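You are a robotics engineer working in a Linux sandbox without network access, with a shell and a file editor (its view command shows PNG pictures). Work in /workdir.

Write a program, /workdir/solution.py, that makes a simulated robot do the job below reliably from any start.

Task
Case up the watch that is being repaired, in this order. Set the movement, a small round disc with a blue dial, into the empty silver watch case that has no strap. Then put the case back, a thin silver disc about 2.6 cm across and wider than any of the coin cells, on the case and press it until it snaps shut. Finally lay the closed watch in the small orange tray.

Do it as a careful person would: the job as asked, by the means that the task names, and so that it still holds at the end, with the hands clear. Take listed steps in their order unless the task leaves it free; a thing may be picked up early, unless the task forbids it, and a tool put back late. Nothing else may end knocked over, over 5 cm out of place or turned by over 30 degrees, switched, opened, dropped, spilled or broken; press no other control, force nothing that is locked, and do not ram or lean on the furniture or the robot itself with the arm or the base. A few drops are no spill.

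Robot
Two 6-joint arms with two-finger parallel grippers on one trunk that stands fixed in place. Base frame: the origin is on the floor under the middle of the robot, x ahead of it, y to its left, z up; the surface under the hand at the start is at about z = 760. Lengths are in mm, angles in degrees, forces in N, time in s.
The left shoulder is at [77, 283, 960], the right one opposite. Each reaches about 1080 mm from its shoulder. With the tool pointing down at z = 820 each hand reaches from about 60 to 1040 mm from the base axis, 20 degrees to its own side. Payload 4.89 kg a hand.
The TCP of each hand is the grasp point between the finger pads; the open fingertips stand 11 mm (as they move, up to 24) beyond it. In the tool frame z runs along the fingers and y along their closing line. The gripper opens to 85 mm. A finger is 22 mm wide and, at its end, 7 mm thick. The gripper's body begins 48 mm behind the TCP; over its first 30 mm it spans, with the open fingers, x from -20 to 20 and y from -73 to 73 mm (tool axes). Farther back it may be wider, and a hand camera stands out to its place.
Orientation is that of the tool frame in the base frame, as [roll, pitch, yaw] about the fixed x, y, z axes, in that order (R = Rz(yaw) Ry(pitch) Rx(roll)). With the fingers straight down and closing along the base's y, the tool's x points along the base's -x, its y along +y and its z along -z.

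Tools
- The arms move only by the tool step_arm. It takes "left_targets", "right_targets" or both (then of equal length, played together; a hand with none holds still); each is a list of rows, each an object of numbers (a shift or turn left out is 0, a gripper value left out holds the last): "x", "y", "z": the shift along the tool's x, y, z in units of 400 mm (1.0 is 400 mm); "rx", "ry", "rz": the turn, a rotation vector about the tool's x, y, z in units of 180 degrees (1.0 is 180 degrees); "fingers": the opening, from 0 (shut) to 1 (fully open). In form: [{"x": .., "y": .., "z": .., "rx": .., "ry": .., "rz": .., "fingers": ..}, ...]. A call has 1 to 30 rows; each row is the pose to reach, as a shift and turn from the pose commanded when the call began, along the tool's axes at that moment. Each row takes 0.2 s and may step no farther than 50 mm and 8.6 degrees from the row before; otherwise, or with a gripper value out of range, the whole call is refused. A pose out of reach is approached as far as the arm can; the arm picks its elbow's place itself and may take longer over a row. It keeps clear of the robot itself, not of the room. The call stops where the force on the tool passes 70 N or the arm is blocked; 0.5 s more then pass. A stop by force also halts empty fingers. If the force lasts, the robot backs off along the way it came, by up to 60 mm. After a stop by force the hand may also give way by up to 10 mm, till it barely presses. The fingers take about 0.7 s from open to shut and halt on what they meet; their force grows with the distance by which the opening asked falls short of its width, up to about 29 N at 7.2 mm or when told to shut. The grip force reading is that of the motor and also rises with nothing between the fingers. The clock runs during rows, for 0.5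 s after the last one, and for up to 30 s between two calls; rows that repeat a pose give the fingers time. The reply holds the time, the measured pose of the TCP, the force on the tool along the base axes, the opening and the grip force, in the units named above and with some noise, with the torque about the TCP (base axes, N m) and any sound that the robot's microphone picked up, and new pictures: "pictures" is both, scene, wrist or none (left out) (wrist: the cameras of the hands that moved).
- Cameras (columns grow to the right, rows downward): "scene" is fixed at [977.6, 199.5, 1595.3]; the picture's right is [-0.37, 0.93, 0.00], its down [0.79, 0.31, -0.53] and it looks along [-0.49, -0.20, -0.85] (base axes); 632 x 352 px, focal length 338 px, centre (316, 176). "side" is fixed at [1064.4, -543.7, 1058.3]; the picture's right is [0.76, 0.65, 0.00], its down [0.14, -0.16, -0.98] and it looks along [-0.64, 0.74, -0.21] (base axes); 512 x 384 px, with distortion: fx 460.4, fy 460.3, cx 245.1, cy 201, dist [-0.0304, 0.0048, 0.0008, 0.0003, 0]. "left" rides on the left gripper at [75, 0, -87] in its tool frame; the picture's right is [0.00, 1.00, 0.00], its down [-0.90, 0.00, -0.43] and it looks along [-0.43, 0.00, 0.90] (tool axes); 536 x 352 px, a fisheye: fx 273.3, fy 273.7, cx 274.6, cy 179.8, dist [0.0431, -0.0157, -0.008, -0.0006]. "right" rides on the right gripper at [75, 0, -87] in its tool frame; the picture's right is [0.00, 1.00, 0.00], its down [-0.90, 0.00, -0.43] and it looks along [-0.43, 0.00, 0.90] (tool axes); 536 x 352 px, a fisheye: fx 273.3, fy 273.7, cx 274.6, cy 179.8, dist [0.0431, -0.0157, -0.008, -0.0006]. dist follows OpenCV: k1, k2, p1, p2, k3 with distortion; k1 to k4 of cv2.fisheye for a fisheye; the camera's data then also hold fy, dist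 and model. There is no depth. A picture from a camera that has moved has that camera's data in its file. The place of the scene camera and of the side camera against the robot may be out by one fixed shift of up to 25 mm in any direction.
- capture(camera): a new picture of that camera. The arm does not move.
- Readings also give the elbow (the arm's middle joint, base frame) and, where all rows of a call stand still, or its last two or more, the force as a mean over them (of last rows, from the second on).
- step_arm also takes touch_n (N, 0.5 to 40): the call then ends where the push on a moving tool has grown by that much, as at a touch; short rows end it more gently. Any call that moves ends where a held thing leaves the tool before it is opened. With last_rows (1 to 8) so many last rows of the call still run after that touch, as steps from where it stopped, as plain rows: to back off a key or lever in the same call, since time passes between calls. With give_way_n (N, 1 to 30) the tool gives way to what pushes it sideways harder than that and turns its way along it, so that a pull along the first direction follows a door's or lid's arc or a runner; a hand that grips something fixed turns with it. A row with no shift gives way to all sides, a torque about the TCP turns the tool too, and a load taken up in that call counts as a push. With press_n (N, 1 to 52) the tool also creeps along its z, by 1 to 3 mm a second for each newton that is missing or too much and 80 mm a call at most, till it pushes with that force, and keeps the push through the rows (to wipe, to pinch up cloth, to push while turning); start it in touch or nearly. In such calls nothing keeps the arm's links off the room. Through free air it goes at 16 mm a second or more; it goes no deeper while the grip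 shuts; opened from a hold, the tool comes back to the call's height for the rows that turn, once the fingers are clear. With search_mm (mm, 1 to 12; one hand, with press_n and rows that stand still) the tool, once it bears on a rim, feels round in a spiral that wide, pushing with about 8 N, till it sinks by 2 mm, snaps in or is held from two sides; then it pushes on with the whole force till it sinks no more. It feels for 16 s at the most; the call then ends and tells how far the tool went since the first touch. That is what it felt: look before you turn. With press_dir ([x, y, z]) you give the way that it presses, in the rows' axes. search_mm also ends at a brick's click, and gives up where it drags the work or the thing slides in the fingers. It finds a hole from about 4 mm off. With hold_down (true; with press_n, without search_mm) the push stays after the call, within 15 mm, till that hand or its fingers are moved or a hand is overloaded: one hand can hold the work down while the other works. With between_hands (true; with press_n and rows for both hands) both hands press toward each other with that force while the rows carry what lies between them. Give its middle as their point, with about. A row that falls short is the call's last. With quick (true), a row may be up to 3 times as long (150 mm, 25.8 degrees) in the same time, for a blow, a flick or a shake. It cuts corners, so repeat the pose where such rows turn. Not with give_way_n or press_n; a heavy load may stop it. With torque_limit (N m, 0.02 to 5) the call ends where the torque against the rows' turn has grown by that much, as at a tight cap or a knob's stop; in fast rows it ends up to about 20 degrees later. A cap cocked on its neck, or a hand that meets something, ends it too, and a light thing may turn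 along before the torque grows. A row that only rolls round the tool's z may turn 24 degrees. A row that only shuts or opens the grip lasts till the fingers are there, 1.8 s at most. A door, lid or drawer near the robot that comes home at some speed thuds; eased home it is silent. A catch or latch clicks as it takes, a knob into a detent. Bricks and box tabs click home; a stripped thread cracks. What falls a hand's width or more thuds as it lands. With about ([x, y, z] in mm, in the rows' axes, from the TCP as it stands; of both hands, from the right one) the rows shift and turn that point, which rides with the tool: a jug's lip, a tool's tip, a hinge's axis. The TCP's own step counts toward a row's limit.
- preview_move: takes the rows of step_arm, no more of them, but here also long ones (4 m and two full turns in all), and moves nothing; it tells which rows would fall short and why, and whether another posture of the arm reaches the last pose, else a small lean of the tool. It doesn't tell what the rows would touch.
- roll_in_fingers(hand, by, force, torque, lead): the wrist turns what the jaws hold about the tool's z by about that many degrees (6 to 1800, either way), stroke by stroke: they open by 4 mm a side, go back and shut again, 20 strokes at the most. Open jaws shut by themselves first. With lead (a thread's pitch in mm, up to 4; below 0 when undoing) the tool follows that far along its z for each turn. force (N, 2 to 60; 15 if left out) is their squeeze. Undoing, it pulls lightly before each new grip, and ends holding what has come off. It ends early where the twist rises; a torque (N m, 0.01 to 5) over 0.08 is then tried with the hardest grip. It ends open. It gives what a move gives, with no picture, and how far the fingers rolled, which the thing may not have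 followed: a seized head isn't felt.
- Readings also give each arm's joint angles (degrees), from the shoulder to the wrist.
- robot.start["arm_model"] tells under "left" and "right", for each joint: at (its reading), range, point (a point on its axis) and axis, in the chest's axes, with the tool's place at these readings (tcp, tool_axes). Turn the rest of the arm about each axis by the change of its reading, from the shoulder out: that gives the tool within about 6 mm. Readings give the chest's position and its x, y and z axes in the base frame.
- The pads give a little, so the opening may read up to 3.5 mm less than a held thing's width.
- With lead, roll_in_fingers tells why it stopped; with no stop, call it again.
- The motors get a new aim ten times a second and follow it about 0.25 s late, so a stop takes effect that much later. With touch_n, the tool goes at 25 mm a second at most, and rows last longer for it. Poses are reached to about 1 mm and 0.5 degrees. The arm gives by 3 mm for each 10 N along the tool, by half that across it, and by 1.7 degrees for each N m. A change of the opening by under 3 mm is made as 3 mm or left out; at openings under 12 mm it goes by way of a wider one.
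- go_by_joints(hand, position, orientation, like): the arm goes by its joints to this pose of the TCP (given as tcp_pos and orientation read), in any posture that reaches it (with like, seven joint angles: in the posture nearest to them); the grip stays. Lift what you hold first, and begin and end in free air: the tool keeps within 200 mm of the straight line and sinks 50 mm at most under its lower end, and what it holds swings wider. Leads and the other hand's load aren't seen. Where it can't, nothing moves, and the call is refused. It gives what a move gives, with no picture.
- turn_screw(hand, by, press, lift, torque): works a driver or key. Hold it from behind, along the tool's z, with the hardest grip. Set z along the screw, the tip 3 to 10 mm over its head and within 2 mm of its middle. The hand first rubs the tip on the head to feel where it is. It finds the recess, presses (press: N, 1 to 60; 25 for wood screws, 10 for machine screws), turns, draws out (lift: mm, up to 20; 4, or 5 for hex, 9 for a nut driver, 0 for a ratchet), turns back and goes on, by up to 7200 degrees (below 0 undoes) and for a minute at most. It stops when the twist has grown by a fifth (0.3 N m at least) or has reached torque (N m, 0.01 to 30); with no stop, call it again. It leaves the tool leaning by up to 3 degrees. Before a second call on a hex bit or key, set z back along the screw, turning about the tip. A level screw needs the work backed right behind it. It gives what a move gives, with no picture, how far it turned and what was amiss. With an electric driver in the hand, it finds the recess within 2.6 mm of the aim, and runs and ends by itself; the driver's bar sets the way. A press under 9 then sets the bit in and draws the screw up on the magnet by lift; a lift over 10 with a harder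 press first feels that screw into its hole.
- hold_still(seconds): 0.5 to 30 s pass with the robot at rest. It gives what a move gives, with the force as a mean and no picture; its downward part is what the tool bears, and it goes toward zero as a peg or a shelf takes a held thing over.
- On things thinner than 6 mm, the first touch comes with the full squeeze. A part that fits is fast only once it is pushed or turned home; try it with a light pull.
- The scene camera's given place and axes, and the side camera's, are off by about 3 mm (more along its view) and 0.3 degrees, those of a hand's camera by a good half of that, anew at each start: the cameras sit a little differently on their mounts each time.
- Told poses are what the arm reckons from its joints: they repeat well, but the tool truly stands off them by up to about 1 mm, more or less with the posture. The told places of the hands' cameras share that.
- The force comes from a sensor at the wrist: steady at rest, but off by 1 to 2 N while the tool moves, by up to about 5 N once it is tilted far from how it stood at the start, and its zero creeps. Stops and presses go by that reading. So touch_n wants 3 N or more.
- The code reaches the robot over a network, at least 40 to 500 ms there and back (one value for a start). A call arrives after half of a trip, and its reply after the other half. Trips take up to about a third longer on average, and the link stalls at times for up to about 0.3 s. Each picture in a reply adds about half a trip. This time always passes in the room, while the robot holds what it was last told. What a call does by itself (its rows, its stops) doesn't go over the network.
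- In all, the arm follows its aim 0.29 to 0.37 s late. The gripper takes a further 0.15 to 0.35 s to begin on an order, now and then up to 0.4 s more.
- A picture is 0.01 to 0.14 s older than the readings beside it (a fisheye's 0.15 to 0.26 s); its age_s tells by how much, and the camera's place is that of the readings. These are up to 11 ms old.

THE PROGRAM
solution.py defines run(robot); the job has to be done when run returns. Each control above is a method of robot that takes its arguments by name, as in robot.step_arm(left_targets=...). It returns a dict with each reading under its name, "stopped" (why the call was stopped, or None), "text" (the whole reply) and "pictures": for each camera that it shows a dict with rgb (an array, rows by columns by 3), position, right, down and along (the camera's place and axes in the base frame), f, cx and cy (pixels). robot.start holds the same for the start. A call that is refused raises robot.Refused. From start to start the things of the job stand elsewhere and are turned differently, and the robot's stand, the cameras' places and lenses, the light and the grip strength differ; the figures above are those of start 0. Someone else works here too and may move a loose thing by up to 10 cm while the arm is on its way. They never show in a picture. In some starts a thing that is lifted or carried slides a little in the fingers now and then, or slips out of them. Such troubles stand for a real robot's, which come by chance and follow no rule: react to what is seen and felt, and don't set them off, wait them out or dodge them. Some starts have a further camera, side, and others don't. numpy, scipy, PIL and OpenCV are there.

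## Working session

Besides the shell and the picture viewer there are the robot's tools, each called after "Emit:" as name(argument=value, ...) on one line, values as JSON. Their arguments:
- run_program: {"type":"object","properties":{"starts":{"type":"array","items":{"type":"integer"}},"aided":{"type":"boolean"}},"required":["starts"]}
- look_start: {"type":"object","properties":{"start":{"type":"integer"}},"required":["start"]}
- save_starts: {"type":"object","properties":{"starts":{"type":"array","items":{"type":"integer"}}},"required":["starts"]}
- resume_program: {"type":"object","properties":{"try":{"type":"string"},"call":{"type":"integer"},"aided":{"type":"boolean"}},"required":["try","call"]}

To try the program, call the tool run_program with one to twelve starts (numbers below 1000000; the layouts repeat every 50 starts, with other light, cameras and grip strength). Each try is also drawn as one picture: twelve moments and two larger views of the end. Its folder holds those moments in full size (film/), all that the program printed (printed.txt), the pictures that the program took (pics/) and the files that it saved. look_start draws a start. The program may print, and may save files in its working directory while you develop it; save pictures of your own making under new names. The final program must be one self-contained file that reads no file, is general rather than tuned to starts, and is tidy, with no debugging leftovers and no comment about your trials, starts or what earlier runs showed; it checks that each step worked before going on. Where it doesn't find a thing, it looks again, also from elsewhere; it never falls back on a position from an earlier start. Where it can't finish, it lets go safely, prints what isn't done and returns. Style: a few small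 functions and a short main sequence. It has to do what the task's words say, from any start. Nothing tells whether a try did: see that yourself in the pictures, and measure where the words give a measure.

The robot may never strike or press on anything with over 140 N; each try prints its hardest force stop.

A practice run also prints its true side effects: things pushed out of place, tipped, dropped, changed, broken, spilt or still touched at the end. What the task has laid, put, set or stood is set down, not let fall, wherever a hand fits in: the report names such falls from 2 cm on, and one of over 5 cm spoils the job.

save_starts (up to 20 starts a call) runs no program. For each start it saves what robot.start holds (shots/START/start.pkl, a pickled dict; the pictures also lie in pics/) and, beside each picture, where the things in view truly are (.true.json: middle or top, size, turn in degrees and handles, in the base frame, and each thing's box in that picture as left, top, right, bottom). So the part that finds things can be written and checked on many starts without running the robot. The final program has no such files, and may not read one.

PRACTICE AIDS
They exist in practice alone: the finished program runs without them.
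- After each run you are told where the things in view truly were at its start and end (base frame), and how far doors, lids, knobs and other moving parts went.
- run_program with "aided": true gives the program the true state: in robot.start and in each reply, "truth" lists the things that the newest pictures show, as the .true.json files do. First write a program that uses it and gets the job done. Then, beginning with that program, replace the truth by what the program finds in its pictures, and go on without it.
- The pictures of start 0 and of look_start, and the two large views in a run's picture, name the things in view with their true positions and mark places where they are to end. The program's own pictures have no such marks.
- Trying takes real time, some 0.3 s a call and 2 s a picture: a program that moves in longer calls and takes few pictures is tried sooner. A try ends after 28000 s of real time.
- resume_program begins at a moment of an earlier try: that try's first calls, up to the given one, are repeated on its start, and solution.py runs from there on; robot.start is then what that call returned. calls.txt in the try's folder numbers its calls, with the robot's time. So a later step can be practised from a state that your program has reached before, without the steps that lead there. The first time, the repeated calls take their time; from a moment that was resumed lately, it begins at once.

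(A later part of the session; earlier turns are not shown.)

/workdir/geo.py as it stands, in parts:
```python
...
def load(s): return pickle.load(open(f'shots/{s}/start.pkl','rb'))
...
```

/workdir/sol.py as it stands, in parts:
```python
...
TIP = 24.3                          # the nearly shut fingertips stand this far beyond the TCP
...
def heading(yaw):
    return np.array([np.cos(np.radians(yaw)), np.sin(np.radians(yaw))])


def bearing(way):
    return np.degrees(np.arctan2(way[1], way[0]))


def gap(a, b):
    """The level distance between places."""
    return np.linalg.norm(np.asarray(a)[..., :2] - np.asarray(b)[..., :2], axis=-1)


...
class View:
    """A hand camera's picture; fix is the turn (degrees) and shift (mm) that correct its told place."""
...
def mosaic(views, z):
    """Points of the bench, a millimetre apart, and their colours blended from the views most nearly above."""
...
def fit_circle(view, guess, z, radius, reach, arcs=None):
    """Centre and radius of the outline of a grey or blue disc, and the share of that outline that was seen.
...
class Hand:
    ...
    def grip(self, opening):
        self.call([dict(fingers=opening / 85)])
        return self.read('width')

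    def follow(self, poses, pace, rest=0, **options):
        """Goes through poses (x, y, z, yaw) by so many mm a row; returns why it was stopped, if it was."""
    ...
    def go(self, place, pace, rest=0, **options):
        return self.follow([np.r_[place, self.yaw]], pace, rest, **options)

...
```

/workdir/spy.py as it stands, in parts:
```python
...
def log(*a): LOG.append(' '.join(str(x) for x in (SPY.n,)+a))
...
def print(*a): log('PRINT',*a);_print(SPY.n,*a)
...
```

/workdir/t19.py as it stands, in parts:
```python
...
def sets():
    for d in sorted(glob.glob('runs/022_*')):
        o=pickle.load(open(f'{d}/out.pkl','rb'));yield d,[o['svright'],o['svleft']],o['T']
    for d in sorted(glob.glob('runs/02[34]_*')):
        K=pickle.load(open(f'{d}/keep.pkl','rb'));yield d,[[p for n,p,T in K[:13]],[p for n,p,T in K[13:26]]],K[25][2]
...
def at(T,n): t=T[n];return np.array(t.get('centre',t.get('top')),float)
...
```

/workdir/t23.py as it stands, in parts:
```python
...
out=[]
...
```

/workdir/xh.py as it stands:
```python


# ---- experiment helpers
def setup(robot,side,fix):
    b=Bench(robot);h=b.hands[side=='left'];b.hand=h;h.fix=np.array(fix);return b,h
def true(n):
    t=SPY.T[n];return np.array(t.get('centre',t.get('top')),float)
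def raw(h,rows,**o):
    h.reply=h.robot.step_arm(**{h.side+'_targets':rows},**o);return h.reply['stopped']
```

```bash
cd /workdir; ls runs/028*; cat runs/028*/printed.txt | cut -c1-200 | head -40; cat x2.py | head -40
```

```text
calls.txt
film
film.png
pics
printed.txt
solution.py
H18 p20 (-1,-21,t0)(-1,-21,t0)(-1,-20,t0)(-0,-21,t0)(-0,-21,t0)(-0,-21,t0)
H18 p45 (-1,-21,t0)(-1,-21,t0)(-1,-20,t0)(-1,-20,t0)(-1,-20,t0)(-1,-20,t0)
H25 p20 (0,-21,t0) SLIP : stopped in row 6 (righ [329.  60. 802.] [329.  60. 763.] t0
H18 p20 (0,-21,t0)(-1,-20,t0)(0,-20,t0)(-0,-21,t0)(-0,-21,t0)(-0,-21,t0)
H25 p45 (0,-21,t0)(-0,-20,t0)(-0,-20,t0)(0,-20,t0)(0,-20,t0)(0,-20,t0)
H30 p20 (0,-21,t0)(0,-21,t0)(0,-21,t0)(-0,-21,t0)(0,-21,t0)(-0,-21,t0)
H18 p20 (0,-21,t0)(0,-21,t0)(0,-20,t0)(0,-20,t0)(1,-20,t0)(1,-20,t0)
H25 p20 (-0,-21,t0)(-1,-20,t0)(-1,-21,t0)(-0,-21,t0)(-0,-21,t0)(0,-21,t0)
H30 p20 (-0,-21,t0)(-0,-20,t0) SLIP : stopped in row 5 (righ [356. -19. 814.] [344.  18. 763.] t0
H18 p45 (0,-21,t0)(0,-20,t0)(-0,-21,t0)(1,-21,t0)(-0,-21,t0)(-0,-21,t0)

np.set_printoptions(precision=1, suppress=True, linewidth=200)
class B: places={}
def smooth(h,goal,pace,**o):
    way=np.r_[goal-h.place,0];n=int(np.ceil(np.linalg.norm(way)/pace*1.5));n=min(max(n,3),30)
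    t=np.arange(1,n+1)/n
    return h.step(way*(3*t*t-2*t**3)[:,None],**o)
def run(robot):
    h=Hand(robot,SIDE,B);T={}
    def rel(tag):
        for t in h.reply.get('truth',[]): T[t['name']]=t
        t=T.get('watch case')
        print(tag,h.place,'w',h.read('width'),t and (np.array(t['centre'])-h.place,t['yaw'],t['tilt']),(h.reply['stopped'] or '')[:70])
    p0=h.place
    for mode,pace in MODES:
        h.touch(p0,766,755);h.grip(0);rel(f'grip {mode} {pace}')
        h.go(h.place+10*UP,pace=3,pictures='wrist');h.go([*p0[:2],812],pace=5);rel('up')
        for i in range(4):
            goal=np.r_[p0[:2]+np.array(WAY)*(1-i%2),812]
            if mode=='still': h.reply=robot.hold_still(seconds=10);s=None
            elif mode=='lin': s=h.go(goal,pace=pace)
            else: s=smooth(h,goal,pace)
            rel('go')
            if s: return
        h.go([*p0[:2],790],pace=3);h.touch(p0,766,755);h.grip(38);rel('open')
SIDE='left';WAY=[-100,-250];MODES=[('lin',45),('still',0),('lin',20),('lin',45)]
```

```bash
cd /workdir; grep -E 'inspect_disc|!!|PRINT|draw_near|touch' runs/034_start20/log.txt | awk '$1>357' | cut -c1-170; ls runs/034_start20/pics | head -5;  ls runs/034_start20/pics | wc -l; ls runs/034_start20/film
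```

```text
362 inspect_disc left case back guess [327.9 -44.2] axis,yaw None hand [358.1 -47.6 830.5] [180.0, -0.1, 175.2]
383 inspect_disc left case back guess [290. -33.] axis,yaw None hand [320.2 -33.  829.9] [-179.9, 0.1, 180.0]
472 inspect_disc left case back guess [299. -36.] axis,yaw None hand [328.9 -36.3 829.3] [-179.9, 0.1, 180.0]
477 inspect_disc left case back guess [275. 404.] axis,yaw None hand [305.1 404.2 831.1] [180.0, 0.0, 180.0]
508 inspect_disc right case back guess [ 824. -370.] axis,yaw None hand [ 844.8 -391.8  830. ] [179.8, 0.1, 135.1]
508 PRINT Trouble: the case back was not found.
514 inspect_disc right case back guess [327.9 -44.2] axis,yaw None hand [355.5 -57.5 830.2] [-180.0, -0.1, 154.8]
535 inspect_disc right case back guess [289. -33.] axis,yaw None hand [318.7 -33.3 830.3] [-179.9, -0.1, -179.7]
624 inspect_disc right case back guess [275. 401.] axis,yaw None hand [ 294.5  263.7 1019.4] [-179.9, -0.1, 179.8]
632 inspect_disc right case back guess [ 794. -254.] axis,yaw None hand [ 793.1 -210.   821.3] [179.7, -0.1, -90.0]
637 inspect_disc right case back guess [ 824. -364.] axis,yaw None hand [ 843.5 -387.5  829.9] [-179.8, -0.3, 130.2]
637 PRINT Trouble: the case back was not found.
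643 inspect_disc right case back guess [327.9 -44.2] axis,yaw None hand [355.8 -57.3 830. ] [-179.8, 0.2, 154.8]
664 inspect_disc right case back guess [289. -34.] axis,yaw None hand [319.1 -34.2 830.9] [-179.9, 0.0, -179.7]
755 inspect_disc right case back guess [276. 400.] axis,yaw None hand [ 294.5  265.  1000.1] [-179.9, 0.1, -179.8]
763 inspect_disc right case back guess [ 794. -255.] axis,yaw None hand [ 793.4 -210.9  822.2] [179.9, 0.0, -89.9]
763 PRINT Trouble: the case back was not found.
769 inspect_disc right case back guess [327.9 -44.2] axis,yaw None hand [358.1 -46.  830.5] [-179.8, 0.0, 175.0]
790 inspect_disc right case back guess [289. -34.] axis,yaw None hand [319.3 -34.6 829.8] [-179.9, 0.0, -179.7]
879 inspect_disc right case back guess [299. -33.] axis,yaw None hand [329.8 -32.5 830. ] [-179.8, 0.1, 179.8]
888 inspect_disc right case back guess [275. 404.] axis,yaw (-52, np.int64(50)) hand [312.8 263.9 949.9] [-179.8, 0.1, 179.8]
891 PRINT Trouble: the right hand cannot get there.
900 inspect_disc right case back guess [273.33 401.05] axis,yaw (-54, np.int64(50)) hand [312.8 263.9 949.9] [-179.8, 0.1, 179.9]
903 PRINT Trouble: the right hand cannot get there.
904 PRINT Not done: putting the back on, pressing it shut, laying the watch in the tray.
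000_left.json
000_left.png
000_right.json
000_right.png
000_scene.json
496
00_0s.png
01_35s.png
02_79s.png
03_125s.png
04_184s.png
05_288s.png
06_397s.png
07_623s.png
08_729s.png
09_853s.png
10_1051s.png
11_1172s.png
```

```bash
cd /workdir; cat > t27.py <<'E'
from t19 import *
K=pickle.load(open('runs/034_start20/keep.pkl','rb'))
print([n for n,p,T in K][:110])
ims=[]
for a,b in ((0,85),(273,355),(384,468)):
    V=[View(p,np.zeros(6)) for n,p,T in K if a<n<=b and p['position'][2]>1100]
    pl,c=mosaic(V,763);ims.append(cv2.resize(np.uint8(np.clip(c,0,255))[380:720,600:920,::-1][::-1,::-1],None,fx=2,fy=2,interpolation=cv2.INTER_CUBIC))
cv2.imwrite('v/a.png',np.hstack(ims))
E
python3 t27.py
```

```text
[7, 10, 13, 16, 19, 22, 25, 28, 31, 34, 37, 40, 43, 49, 52, 55, 58, 61, 64, 67, 70, 73, 76, 79, 82, 85, 89, 92, 95, 98, 101, 105, 109, 114, 118, 122, 125, 128, 131, 136, 140, 145, 150, 165, 169, 172, 175, 178, 181, 185, 189, 200, 203, 225, 230, 234, 252, 256, 259, 262, 265, 268, 272, 278, 281, 284, 287, 290, 293, 296, 299, 302, 305, 308, 311, 314, 319, 322, 325, 328, 331, 334, 337, 340, 343, 346, 349, 352, 355, 362, 366, 369, 372, 375, 378, 383, 390, 393, 396, 399, 402, 405, 408, 411, 414, 417, 420, 423, 426, 432]
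```

View /workdir/v/a.png

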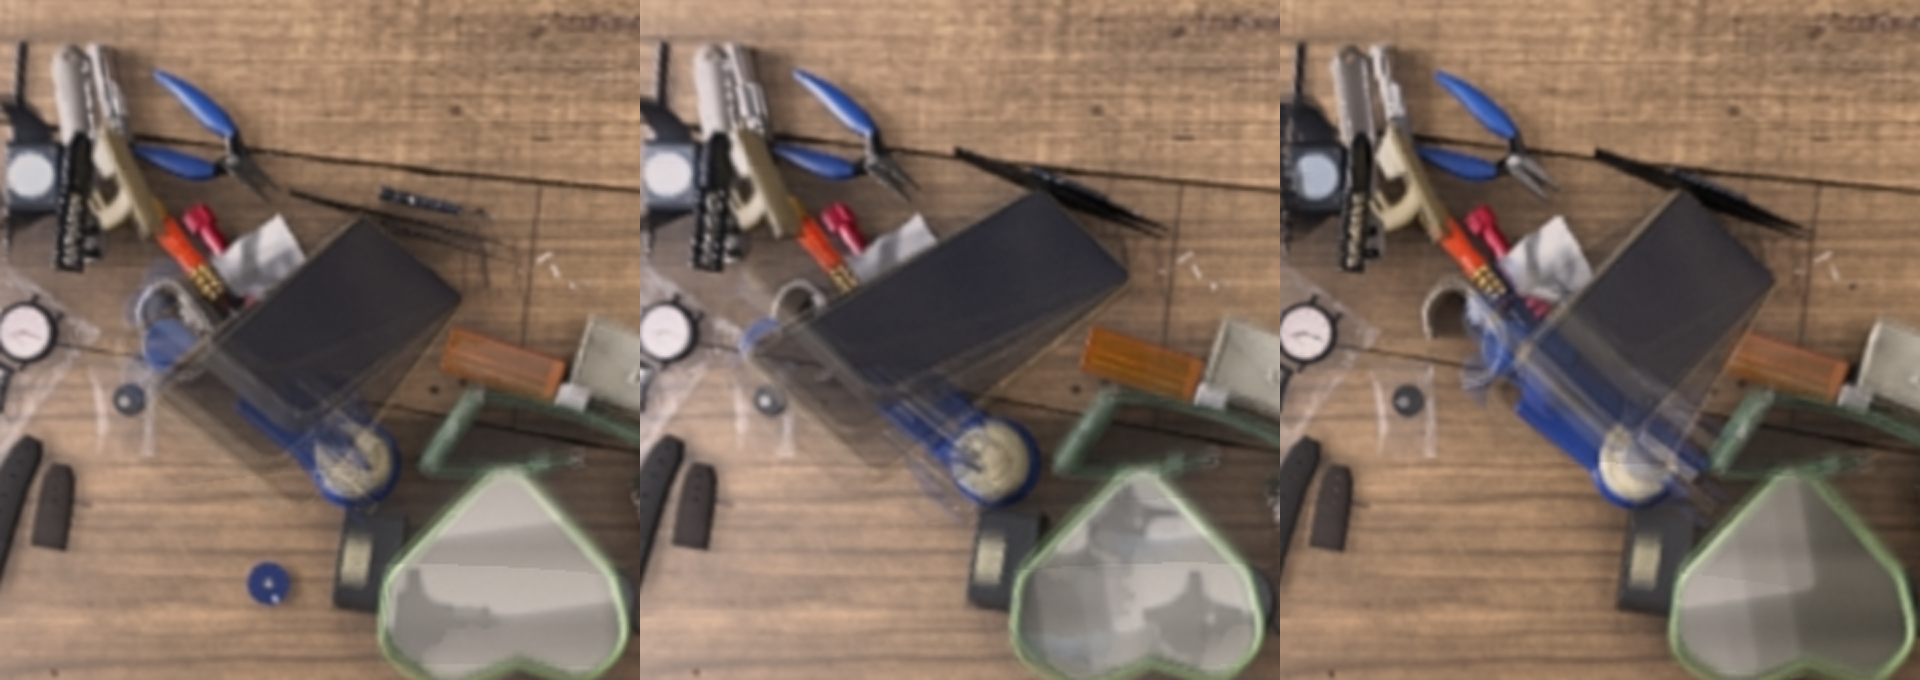

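```bash
cd /workdir; cat > x7.py <<'E'
def _run(robot):
    b,h=setup(robot,'right',[0,0,0,0,0,0]);out=[]
    h.go([850,-296,1030],40);h.go([850,-296,945],20)
    for op,yaw in ((26,-49),(26,41),(0,41),(46,41),(85,41),(26,131),(26,-4),(26,86)):
        h.grip(op);h.follow([[850,-296,945,yaw]],20,rest=3)
        out.append((op,h.yaw,h.place,robot.capture(camera='side')['pictures']['side']))
        if yaw==131: h.follow([[850,-296,945,40]],20)
    pickle.dump(out,open('out.pkl','wb'))
E
cat sol.py spy.py xh.py x7.py > solution.py
```

```text
(no output)
```

Emit:
run_program(starts=[0], aided=true)

```text
start 0: the program ran to its end; ended at 42 s after 27 calls; force stops 0; side effects: none; picture: runs/037_start0/film.png
truly, at the start (base frame, mm): watch movement middle [867.0, 109.0, 762.0], turned 90.0 degrees; watch case well top [454.0, -134.0, 763.0], turned -126.0 degrees; watch case middle [454.0, -134.0, 763.0], turned -48.0 degrees; orange parts tray top [457.0, -41.0, 763.0], turned 86.0 degrees; lid middle [866.0, 439.0, 968.0], turned 70.0 degrees; press lever middle [789.0, 266.0, 850.0], turned to 0.0 degrees (shut -59.0, open 7.0); lid middle [565.0, -375.0, 970.0], turned 90.0 degrees; drink bottle middle [866.0, 439.0, 866.0], turned 70.0 degrees; lid middle [672.0, 488.0, 801.0], turned 76.0 degrees; worn strap middle [723.0, 378.0, 761.0], turned -10.0 degrees; worn strap end middle [743.0, 374.0, 761.0], turned to -0.0 degrees (shut -70.0, open 70.0); leather strap middle middle [731.0, 403.0, 762.0], turned to 0.0 degrees (shut -70.0, open 70.0); leather strap middle [705.0, 412.0, 762.0], turned 158.0 degrees; leather strap end middle [754.0, 393.0, 762.0], turned to 0.0 degrees (shut -70.0, open 70.0); mobile phone middle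 [811.0, 228.0, 826.0], turned 51.0 degrees; parts bag middle [782.0, 339.0, 765.0], its own corners [[809.0, 325.0, 763.0], [806.0, 357.0, 765.0], [758.0, 354.0, 766.0], [759.0, 322.0, 767.0]], 100% lying open
truly, at the end (base frame, mm): watch movement middle [867.0, 109.0, 762.0], turned 90.0 degrees; watch case well top [454.0, -134.0, 763.0], turned -126.0 degrees; watch case middle [454.0, -134.0, 763.0], turned -48.0 degrees; orange parts tray top [457.0, -41.0, 763.0], turned 86.0 degrees; lid middle [867.0, -284.0, 860.0], turned 170.0 degrees; oil bottle middle [867.0, -284.0, 811.0], turned 170.0 degrees; scent bottle middle [790.0, -284.0, 809.0], turned 85.0 degrees; lid middle [866.0, 439.0, 968.0], turned 70.0 degrees; frosted cap middle [844.0, -254.0, 772.0], turned 90.0 degrees; press lever middle [789.0, 266.0, 850.0], turned to 0.0 degrees (shut -59.0, open 7.0); mended watch middle [875.0, -363.0, 764.0], turned 93.0 degrees; brown watch short strap middle [824.0, -368.0, 762.0], turned to -0.0 degrees (shut -100.0, open 35.0); cigarette pack middle [916.0, -221.0, 771.0], turned 48.0 degrees; mint pack lid middle [881.0, -190.0, 771.0], turned to -0.0 degrees (shut 0.0, open 130.0); brown watch long strap middle [938.0, -362.0, 762.0], turned to -0.1 degrees (shut -100.0, open 35.0); paper slip middle [955.0, -266.0, 760.0], its own corners [[968.0, -319.0, 760.0], [1000.0, -296.0, 760.0], [943.0, -214.0, 760.0], [910.0, -237.0, 760.0]], 100% lying open
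truly, parts that move: press lever turns from -59 (shut) to 7 (open) degrees: 0 at the start, 0 to 0 on the way, 0 at the end; worn strap end turns from -70 (shut) to 70 (open) degrees: -0 at the start, -0 to -0 on the way, -0 at the end; leather strap middle turns from -70 (shut) to 70 (open) degrees: 0 at the start, 0 to 0 on the way, 0 at the end; leather strap end turns from -70 (shut) to 70 (open) degrees: 0 at the start, 0 to 0 on the way, 0 at the end; brown watch short strap turns from -100 (shut) to 35 (open) degrees: -0 at the start, -0 to -0 on the way, -0 at the end; mint pack lid turns from 0 (shut) to 130 (open) degrees: -0 at the start, -0 to -0 on the way, -0 at the end; brown watch long strap turns from -100 (shut) to 35 (open) degrees: -0.1 at the start, -0.1 to -0.1 on the way, -0.1 at the end
```

```bash
cd /workdir; cat > t28.py <<'E'
from t19 import *
O=pickle.load(open(sorted(glob.glob('runs/037*'))[0]+'/out.pkl','rb'));ims=[]
for op,yaw,P,p in O[:6]:
    ax=np.array([p['right'],p['down'],p['along']]);eye=np.array(p['position']);u=heading(bearing(P-eye)-90)
    s,z=np.meshgrid(np.arange(-125,125,0.4),np.arange(230,-20,-0.4));pts=np.dstack([P[0]+s*u[0],P[1]+s*u[1],P[2]-TIP+z])
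    q=(pts-eye)@ax.T;x,y=q[...,0]/q[...,2],q[...,1]/q[...,2];r2=x*x+y*y;k=1+p['dist'][0]*r2+p['dist'][1]*r2*r2
    im=cv2.remap(p['rgb'][...,::-1].copy(),np.float32(p['cx']+p['f']*x*k),np.float32(p['cy']+p['fy']*y*k),cv2.INTER_CUBIC)
    im=np.uint8(255*(im/255)**0.55)
    for a in range(-120,121,20): cv2.line(im,(int((a+125)/.4),0),(int((a+125)/.4),625),(0,255,255) if a==0 else (0,140,140),1);cv2.putText(im,str(a),(int((a+125)/.4)+2,620),0,.4,(0,0,255))
    for a in range(0,221,20): cv2.line(im,(0,int((230-a)/.4)),(625,int((230-a)/.4)),(0,140,140),1);cv2.putText(im,str(a),(2,int((230-a)/.4)-2),0,.4,(0,0,255))
    cv2.putText(im,f'{op} {yaw:.0f} d{gap(P,eye):.0f}',(50,25),0,.7,(0,0,255),2);ims.append(im)
cv2.imwrite('v/a.png',np.vstack([np.hstack(ims[:3]),np.hstack(ims[3:])]))
E
python3 t28.py
```

```text
(no output)
```

View /workdir/v/a.png

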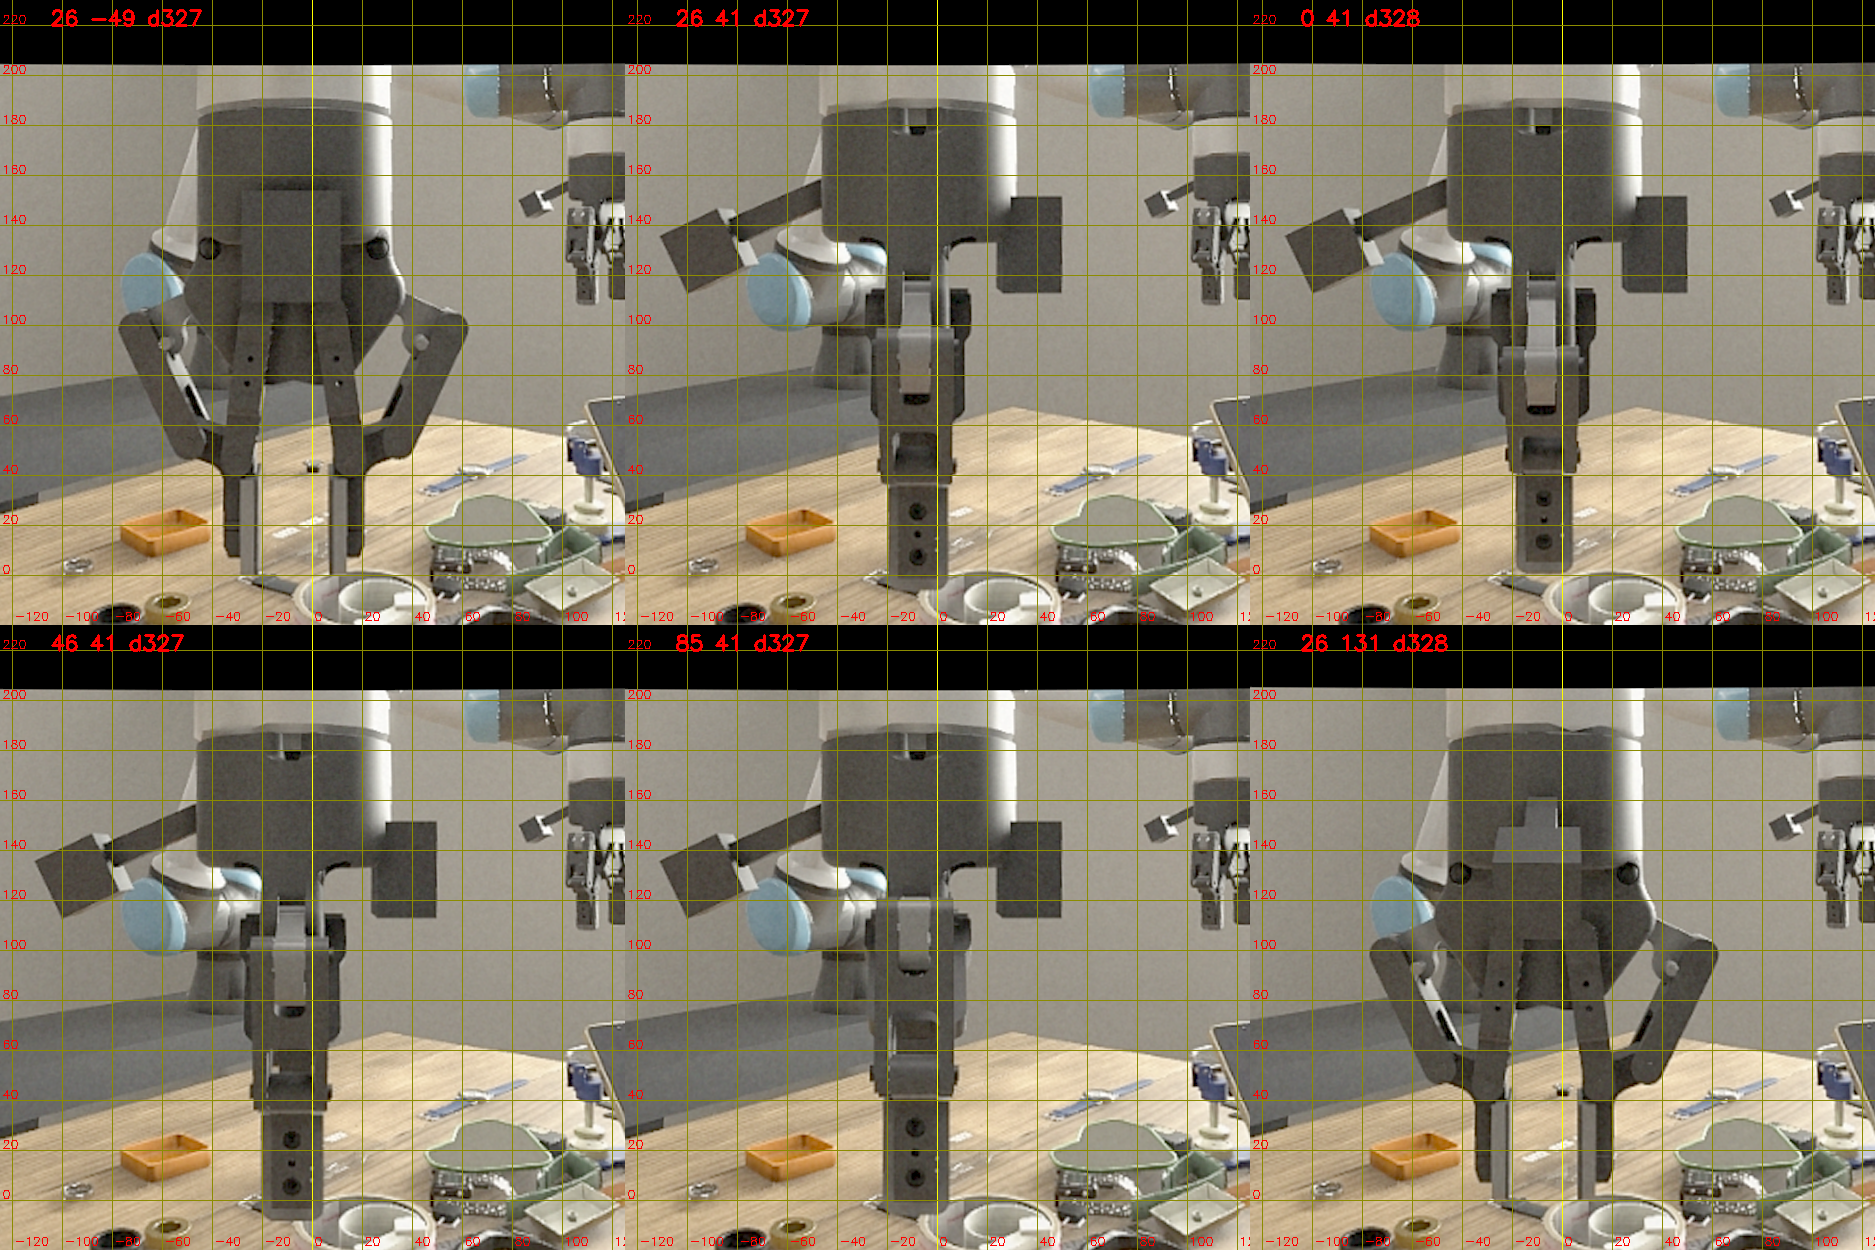

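```bash
cd /workdir
cat > t29.py <<'E'
from t19 import *
import re
def fixes(d):
    out=[]
    for l in open(d+'/log.txt'):
        if 'fit_camera' in l: out.append((int(l.split()[0]),np.array(re.findall(r'-?\d+\.\d*',l.split('[')[1]),float)))
    return out
def close_views(pat):
    for d in sorted(glob.glob(pat)):
        try: F=fixes(d);K=pickle.load(open(d+'/keep.pkl','rb'))
        except Exception: continue
        for n,p,T in K:
            f=[x for m,x in F if m<n]
            if f and p['position'][2]<935: yield d[5:],n,View(p,f[-1]),T
if __name__=='__main__':
  last={}
  for d,n,v,T in close_views('runs/0[23][34]_*'):
    if 'watch case' not in T: continue
    c=at(T,'watch case');m=at(T,'watch movement') if 'watch movement' in T else c+99;b=at(T,'case back') if 'case back' in T else c+99
    if gap(v.eye,c)>60 or gap(b,c)<20: continue
    o,r,s=fit_circle(v,c,765.5,13.5,4)
    if gap(m,c)>3: last[d]=o;continue
    di,rd,sd=fit_circle(v,c,766,10.6,4);e=last.get(d,o)
    print(d,n,f'z{v.eye[2]:.0f} outline-empty {o-e} r{r:.2f} s{s:.2f} | dial-empty {di-e} r{rd:.2f} s{sd:.2f} | {gap(o,e):.2f} {gap(di,e):.2f}')
E
python3 t29.py
```

```text
023_start3 147 z907 outline-empty [0.27 0.08] r13.50 s0.92 | dial-empty [-0.33  0.11] r10.79 s1.00 | 0.28 0.35
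023_start3 168 z918 outline-empty [-0.61 -1.34] r13.03 s0.80 | dial-empty [-0.52  0.12] r10.89 s1.00 | 1.47 0.54
023_start3 172 z898 outline-empty [0.49 0.17] r13.45 s0.98 | dial-empty [-0.11  0.08] r10.82 s1.00 | 0.52 0.13
024_start10 167 z896 outline-empty [ 0.04 -0.04] r13.52 s0.92 | dial-empty [-0.04 -0.31] r10.82 s0.96 | 0.05 0.31
024_start10 187 z916 outline-empty [-0.23  0.04] r13.17 s0.93 | dial-empty [ 0.12 -0.19] r10.75 s0.93 | 0.23 0.23
024_start10 191 z895 outline-empty [0.21 0.07] r13.48 s0.92 | dial-empty [ 0.13 -0.11] r10.73 s0.98 | 0.22 0.17
024_start20 146 z897 outline-empty [-0.28  0.12] r13.50 s0.91 | dial-empty [-0.36  0.03] r10.59 s1.00 | 0.30 0.36
024_start20 167 z917 outline-empty [-0.21  1.3 ] r12.95 s0.80 | dial-empty [-0.36 -0.29] r10.87 s0.91 | 1.32 0.46
024_start20 171 z895 outline-empty [-0.22 -0.2 ] r13.50 s0.97 | dial-empty [-0.5  -0.14] r10.67 s0.98 | 0.30 0.51
024_start26 150 z897 outline-empty [ 0.11 -0.1 ] r13.49 s0.91 | dial-empty [-0.25 -0.41] r10.87 s1.00 | 0.15 0.48
024_start26 170 z917 outline-empty [-0.52 -1.67] r13.16 s0.59 | dial-empty [-0.05 -0.28] r10.89 s1.00 | 1.75 0.28
024_start26 174 z895 outline-empty [0.09 0.21] r13.40 s0.98 | dial-empty [-0.24 -0.33] r10.91 s1.00 | 0.23 0.41
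024_start35 147 z897 outline-empty [ 0.01 -0.1 ] r13.40 s0.82 | dial-empty [-0.09  0.26] r10.68 s0.91 | 0.10 0.27
024_start35 168 z916 outline-empty [0.14 0.06] r13.46 s0.69 | dial-empty [0.07 0.19] r10.44 s0.87 | 0.15 0.21
024_start35 172 z900 outline-empty [ 0.11 -0.08] r13.34 s0.83 | dial-empty [0.15 0.33] r10.58 s0.98 | 0.14 0.37
024_start35 227 z917 outline-empty [-15.02   3.94] r13.62 s0.76 | dial-empty [-14.52   4.17] r10.60 s0.87 | 15.53 15.11
024_start35 231 z894 outline-empty [-15.04   3.85] r13.36 s0.73 | dial-empty [-14.57   3.94] r10.63 s0.90 | 15.52 15.09
024_start35 242 z917 outline-empty [-14.81   4.82] r13.15 s0.86 | dial-empty [-14.92   3.54] r10.84 s0.89 | 15.57 15.33
024_start35 259 z916 outline-empty [-15.02   4.34] r13.14 s0.84 | dial-empty [-14.82   3.1 ] r10.87 s0.90 | 15.64 15.14
024_start35 263 z894 outline-empty [-14.69   4.26] r12.98 s0.79 | dial-empty [-14.78   3.95] r10.63 s0.92 | 15.30 15.30
024_start35 275 z916 outline-empty [-15.27   4.47] r13.18 s0.81 | dial-empty [-14.78   3.06] r10.84 s0.88 | 15.91 15.10
024_start35 279 z895 outline-empty [-14.62   4.36] r12.98 s0.76 | dial-empty [-14.76   3.86] r10.56 s0.91 | 15.26 15.26
024_start4 146 z896 outline-empty [-0.25 -0.28] r13.50 s0.97 | dial-empty [-0.31  0.29] r10.67 s0.93 | 0.38 0.42
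024_start4 166 z916 outline-empty [-0.65  0.38] r13.26 s0.67 | dial-empty [-0.22  0.14] r10.42 s0.88 | 0.75 0.27
024_start4 170 z899 outline-empty [ 0.21 -0.11] r13.65 s0.86 | dial-empty [-0.02  0.42] r10.70 s0.93 | 0.24 0.42
024_start54 145 z897 outline-empty [ 0.01 -0.  ] r13.38 s0.92 | dial-empty [-0.73  0.55] r10.55 s1.00 | 0.01 0.91
024_start54 165 z916 outline-empty [-0.28  0.05] r13.31 s0.71 | dial-empty [-0.69  0.42] r10.48 s0.96 | 0.28 0.80
024_start54 169 z898 outline-empty [ 0.17 -0.09] r13.34 s0.83 | dial-empty [-0.46  0.5 ] r10.58 s0.94 | 0.19 0.68
033_start1 177 z897 outline-empty [0.16 0.06] r13.70 s0.93 | dial-empty [-0.1   0.07] r10.62 s0.92 | 0.17 0.12
033_start1 197 z893 outline-empty [ 0.04 -0.28] r13.73 s0.71 | dial-empty [ 0.1  -0.18] r10.70 s0.89 | 0.28 0.20
033_start1 200 z893 outline-empty [0.23 0.06] r13.66 s0.96 | dial-empty [0.01 0.28] r10.72 s0.89 | 0.24 0.28
033_start26 159 z920 outline-empty [ 0.55 -0.14] r13.24 s0.87 | dial-empty [ 0.65 -0.58] r10.88 s0.90 | 0.57 0.87
033_start26 163 z898 outline-empty [ 0.46 -0.43] r13.44 s0.87 | dial-empty [ 0.56 -0.63] r10.91 s0.97 | 0.63 0.85
033_start26 166 z900 outline-empty [ 0.42 -0.4 ] r13.50 s0.88 | dial-empty [ 0.55 -0.38] r10.87 s0.94 | 0.58 0.67
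033_start26 186 z892 outline-empty [ 0.3  -0.58] r13.34 s0.81 | dial-empty [ 0.4  -0.72] r10.98 s0.86 | 0.65 0.82
033_start26 190 z887 outline-empty [ 0.48 -0.19] r13.51 s0.90 | dial-empty [ 0.49 -0.49] r10.94 s1.00 | 0.52 0.69
034_start10 159 z895 outline-empty [ 0.08 -0.54] r13.42 s0.86 | dial-empty [ 0.2  -0.03] r11.02 s0.94 | 0.55 0.20
034_start10 179 z888 outline-empty [ 0.51 -0.25] r13.17 s0.74 | dial-empty [ 0.01 -0.35] r11.06 s1.00 | 0.57 0.35
034_start10 183 z881 outline-empty [ 0.32 -0.22] r13.50 s0.71 | dial-empty [-0.03 -0.36] r11.05 s0.99 | 0.39 0.36
034_start13 200 z899 outline-empty [0.23 0.62] r13.21 s0.93 | dial-empty [ 0.51 -0.42] r10.80 s0.97 | 0.66 0.66
034_start13 221 z891 outline-empty [0.03 0.35] r13.29 s0.86 | dial-empty [ 0.45 -0.36] r10.76 s0.76 | 0.35 0.58
034_start13 225 z886 outline-empty [0.2  0.36] r13.20 s0.94 | dial-empty [ 0.51 -0.59] r10.81 s0.91 | 0.41 0.78
034_start20 225 z897 outline-empty [ 0.3  -0.17] r13.47 s0.81 | dial-empty [-0.09 -0.36] r10.75 s0.96 | 0.35 0.37
034_start20 252 z917 outline-empty [-4.77 -2.09] r13.13 s0.68 | dial-empty [-4.55 -2.51] r10.77 s0.82 | 5.20 5.20
034_start20 272 z917 outline-empty [-4.32 -2.99] r13.65 s0.73 | dial-empty [-4.6 -3. ] r10.68 s1.00 | 5.25 5.49
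034_start20 362 z918 outline-empty [-4.82 -2.64] r13.42 s0.89 | dial-empty [-4.53 -3.03] r10.66 s1.00 | 5.50 5.45
034_start20 383 z917 outline-empty [-2.54 -5.  ] r13.14 s0.62 | dial-empty [-4.3  -2.44] r10.72 s0.92 | 5.60 4.94
034_start20 472 z916 outline-empty [-4.13 -2.42] r13.63 s0.74 | dial-empty [-4.44 -3.04] r10.60 s0.98 | 4.78 5.38
034_start20 514 z916 outline-empty [-5.37 -3.49] r13.50 s0.76 | dial-empty [-5.27 -4.09] r10.67 s1.00 | 6.40 6.67
034_start20 535 z916 outline-empty [-3.44 -6.73] r13.28 s0.68 | dial-empty [-5.16 -4.08] r10.52 s0.94 | 7.56 6.58
034_start20 643 z915 outline-empty [-5.31 -3.12] r13.33 s0.89 | dial-empty [-5.09 -3.76] r10.75 s1.00 | 6.16 6.33
034_start20 664 z917 outline-empty [-3.08 -6.43] r13.37 s0.76 | dial-empty [-4.55 -3.47] r10.71 s1.00 | 7.13 5.72
034_start20 769 z916 outline-empty [-5.6 -3.2] r13.50 s0.72 | dial-empty [-5.2  -3.77] r10.72 s1.00 | 6.44 6.42
034_start20 790 z916 outline-empty [-3.33 -6.25] r13.21 s0.68 | dial-empty [-4.92 -3.8 ] r10.44 s1.00 | 7.08 6.22
034_start20 879 z916 outline-empty [-4.27 -4.34] r13.83 s0.89 | dial-empty [-5.03 -4.31] r10.53 s0.94 | 6.09 6.62
034_start35 281 z898 outline-empty [-0.03  2.08] r12.90 s0.88 | dial-empty [ 0.1  -0.54] r10.59 s0.87 | 2.08 0.55
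034_start35 314 z899 outline-empty [-0.15  1.83] r12.91 s0.89 | dial-empty [ 0.38 -0.46] r10.56 s0.91 | 1.83 0.60
034_start35 319 z917 outline-empty [-0.31  2.61] r12.96 s0.91 | dial-empty [ 0.03 -0.28] r10.49 s0.80 | 2.62 0.28
034_start35 323 z894 outline-empty [-0.12  1.65] r13.08 s0.77 | dial-empty [-0.09 -0.63] r10.56 s0.88 | 1.65 0.64
034_start35 327 z897 outline-empty [-0.23  2.09] r12.88 s0.89 | dial-empty [ 0.06 -0.56] r10.56 s1.00 | 2.11 0.57
034_start35 348 z891 outline-empty [-0.06 -0.34] r13.28 s0.91 | dial-empty [ 0.41 -0.46] r10.44 s0.74 | 0.35 0.62
034_start35 352 z882 outline-empty [-0.08 -0.15] r13.31 s0.87 | dial-empty [ 0.18 -0.4 ] r10.54 s0.78 | 0.17 0.44
```

```bash
cd /workdir; cat > t30.py <<'E'
import glob,json,numpy as np
def truth(s):
    T={}
    for f in glob.glob(f'shots/{s}/pics/*.true.json'):
        for t in json.load(open(f))['things']: T[t['name']]=t
    return T
if __name__=='__main__':
  for s in range(40):
    T=truth(s);g=lambda n:np.array(T[n].get('centre',T[n].get('top'))[:2]) if n in T else np.array([np.nan]*2)
    m,c,b,t=g('watch movement'),g('watch case'),g('case back'),g('orange parts tray')
    print(s,m,c,b,t,'tray: L %.0f R %.0f  back-case %.0f back-tray %.0f'%(np.hypot(*(t-[60,420])),np.hypot(*(t-[60,-420])),np.hypot(*(b-c)),np.hypot(*(b-t))))
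E
python3 t30.py
```

```text
0 [867. 109.] [ 454. -134.] [nan nan] [457. -41.] tray: L 608 R 549  back-case nan back-tray nan
1 [817. 109.] [382. 306.] [nan nan] [ 380. -202.] tray: L 699 R 387  back-case nan back-tray nan
2 [817. 109.] [276. 120.] [nan nan] [ 277. -192.] tray: L 649 R 315  back-case nan back-tray nan
3 [817.  59.] [433. -77.] [365. 170.] [413.  24.] tray: L 530 R 567  back-case 256 back-tray 154
4 [817. 159.] [455. 264.] [nan nan] [320. -75.] tray: L 559 R 432  back-case nan back-tray nan
5 [817.  59.] [472. 164.] [nan nan] [ 332. -158.] tray: L 639 R 378  back-case nan back-tray nan
6 [812.  82.] [444. 218.] [nan nan] [364.  12.] tray: L 509 R 528  back-case nan back-tray nan
7 [817. 109.] [420. -80.] [nan nan] [ 423. -180.] tray: L 701 R 435  back-case nan back-tray nan
8 [815. 142.] [306. 291.] [nan nan] [435. -17.] tray: L 576 R 550  back-case nan back-tray nan
9 [817. 109.] [279.  83.] [nan nan] [393. 102.] tray: L 460 R 619  back-case nan back-tray nan
10 [817. 159.] [316. 132.] [nan nan] [ 423. -282.] tray: L 790 R 388  back-case nan back-tray nan
11 [867. 109.] [325.  81.] [nan nan] [ 412. -345.] tray: L 842 R 360  back-case nan back-tray nan
12 [817.  59.] [259.  79.] [nan nan] [293. -89.] tray: L 560 R 405  back-case nan back-tray nan
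13 [815. -28.] [ 298. -105.] [nan nan] [ 413. -178.] tray: L 694 R 428  back-case nan back-tray nan
14 [867. 109.] [364. 146.] [415. 220.] [409. -75.] tray: L 606 R 491  back-case 90 back-tray 295
15 [863.  48.] [452.  81.] [415. 170.] [ 439. -326.] tray: L 837 R 390  back-case 96 back-tray 497
16 [862.  35.] [330.  -2.] [nan nan] [ 511. -266.] tray: L 821 R 477  back-case nan back-tray nan
17 [867.  28.] [ 418. -108.] [nan nan] [ 445. -390.] tray: L 897 R 386  back-case nan back-tray nan
18 [809.   5.] [468. 172.] [nan nan] [ 443. -286.] tray: L 803 R 406  back-case nan back-tray nan
19 [817.  59.] [271. 133.] [nan nan] [355.  23.] tray: L 495 R 532  back-case nan back-tray nan
20 [645. 268.] [279.  62.] [365. 220.] [ 389. -378.] tray: L 863 R 332  back-case 180 back-tray 598
21 [819.  52.] [ 312. -142.] [nan nan] [ 402. -120.] tray: L 639 R 455  back-case nan back-tray nan
22 [817.   9.] [385. 227.] [nan nan] [ 293. -142.] tray: L 608 R 363  back-case nan back-tray nan
23 [803. 109.] [428. 128.] [nan nan] [348. -33.] tray: L 537 R 482  back-case nan back-tray nan
24 [817. 109.] [429. 144.] [nan nan] [450. -95.] tray: L 646 R 508  back-case nan back-tray nan
25 [812.  52.] [269.  59.] [nan nan] [387.  31.] tray: L 508 R 557  back-case nan back-tray nan
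26 [806.   3.] [341. 214.] [nan nan] [ 424. -360.] tray: L 861 R 369  back-case nan back-tray nan
27 [805.  84.] [283.  37.] [nan nan] [396.  49.] tray: L 501 R 577  back-case nan back-tray nan
28 [867.  59.] [498. 233.] [nan nan] [ 362. -286.] tray: L 768 R 330  back-case nan back-tray nan
29 [817.  59.] [370. -90.] [nan nan] [ 421. -164.] tray: L 687 R 443  back-case nan back-tray nan
30 [808.  77.] [437. 115.] [nan nan] [ 302. -118.] tray: L 590 R 387  back-case nan back-tray nan
31 [867. 109.] [469. 133.] [nan nan] [346.  -9.] tray: L 516 R 501  back-case nan back-tray nan
32 [801. 127.] [289. 251.] [nan nan] [ 310. -296.] tray: L 758 R 279  back-case nan back-tray nan
33 [817. 159.] [431. 119.] [nan nan] [273.  20.] tray: L 453 R 489  back-case nan back-tray nan
34 [861.  88.] [352. -50.] [415. 220.] [429.  17.] tray: L 546 R 572  back-case 277 back-tray 203
35 [867. 159.] [361.  28.] [nan nan] [ 460. -254.] tray: L 784 R 433  back-case nan back-tray nan
36 [811.  32.] [378. -54.] [nan nan] [ 419. -279.] tray: L 786 R 386  back-case nan back-tray nan
37 [817. 109.] [270.  98.] [nan nan] [ 249. -200.] tray: L 648 R 290  back-case nan back-tray nan
38 [817.  59.] [392. -59.] [nan nan] [ 421. -334.] tray: L 836 R 371  back-case nan back-tray nan
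39 [817.  59.] [296.  14.] [nan nan] [409. -70.] tray: L 602 R 494  back-case nan back-tray nan
```

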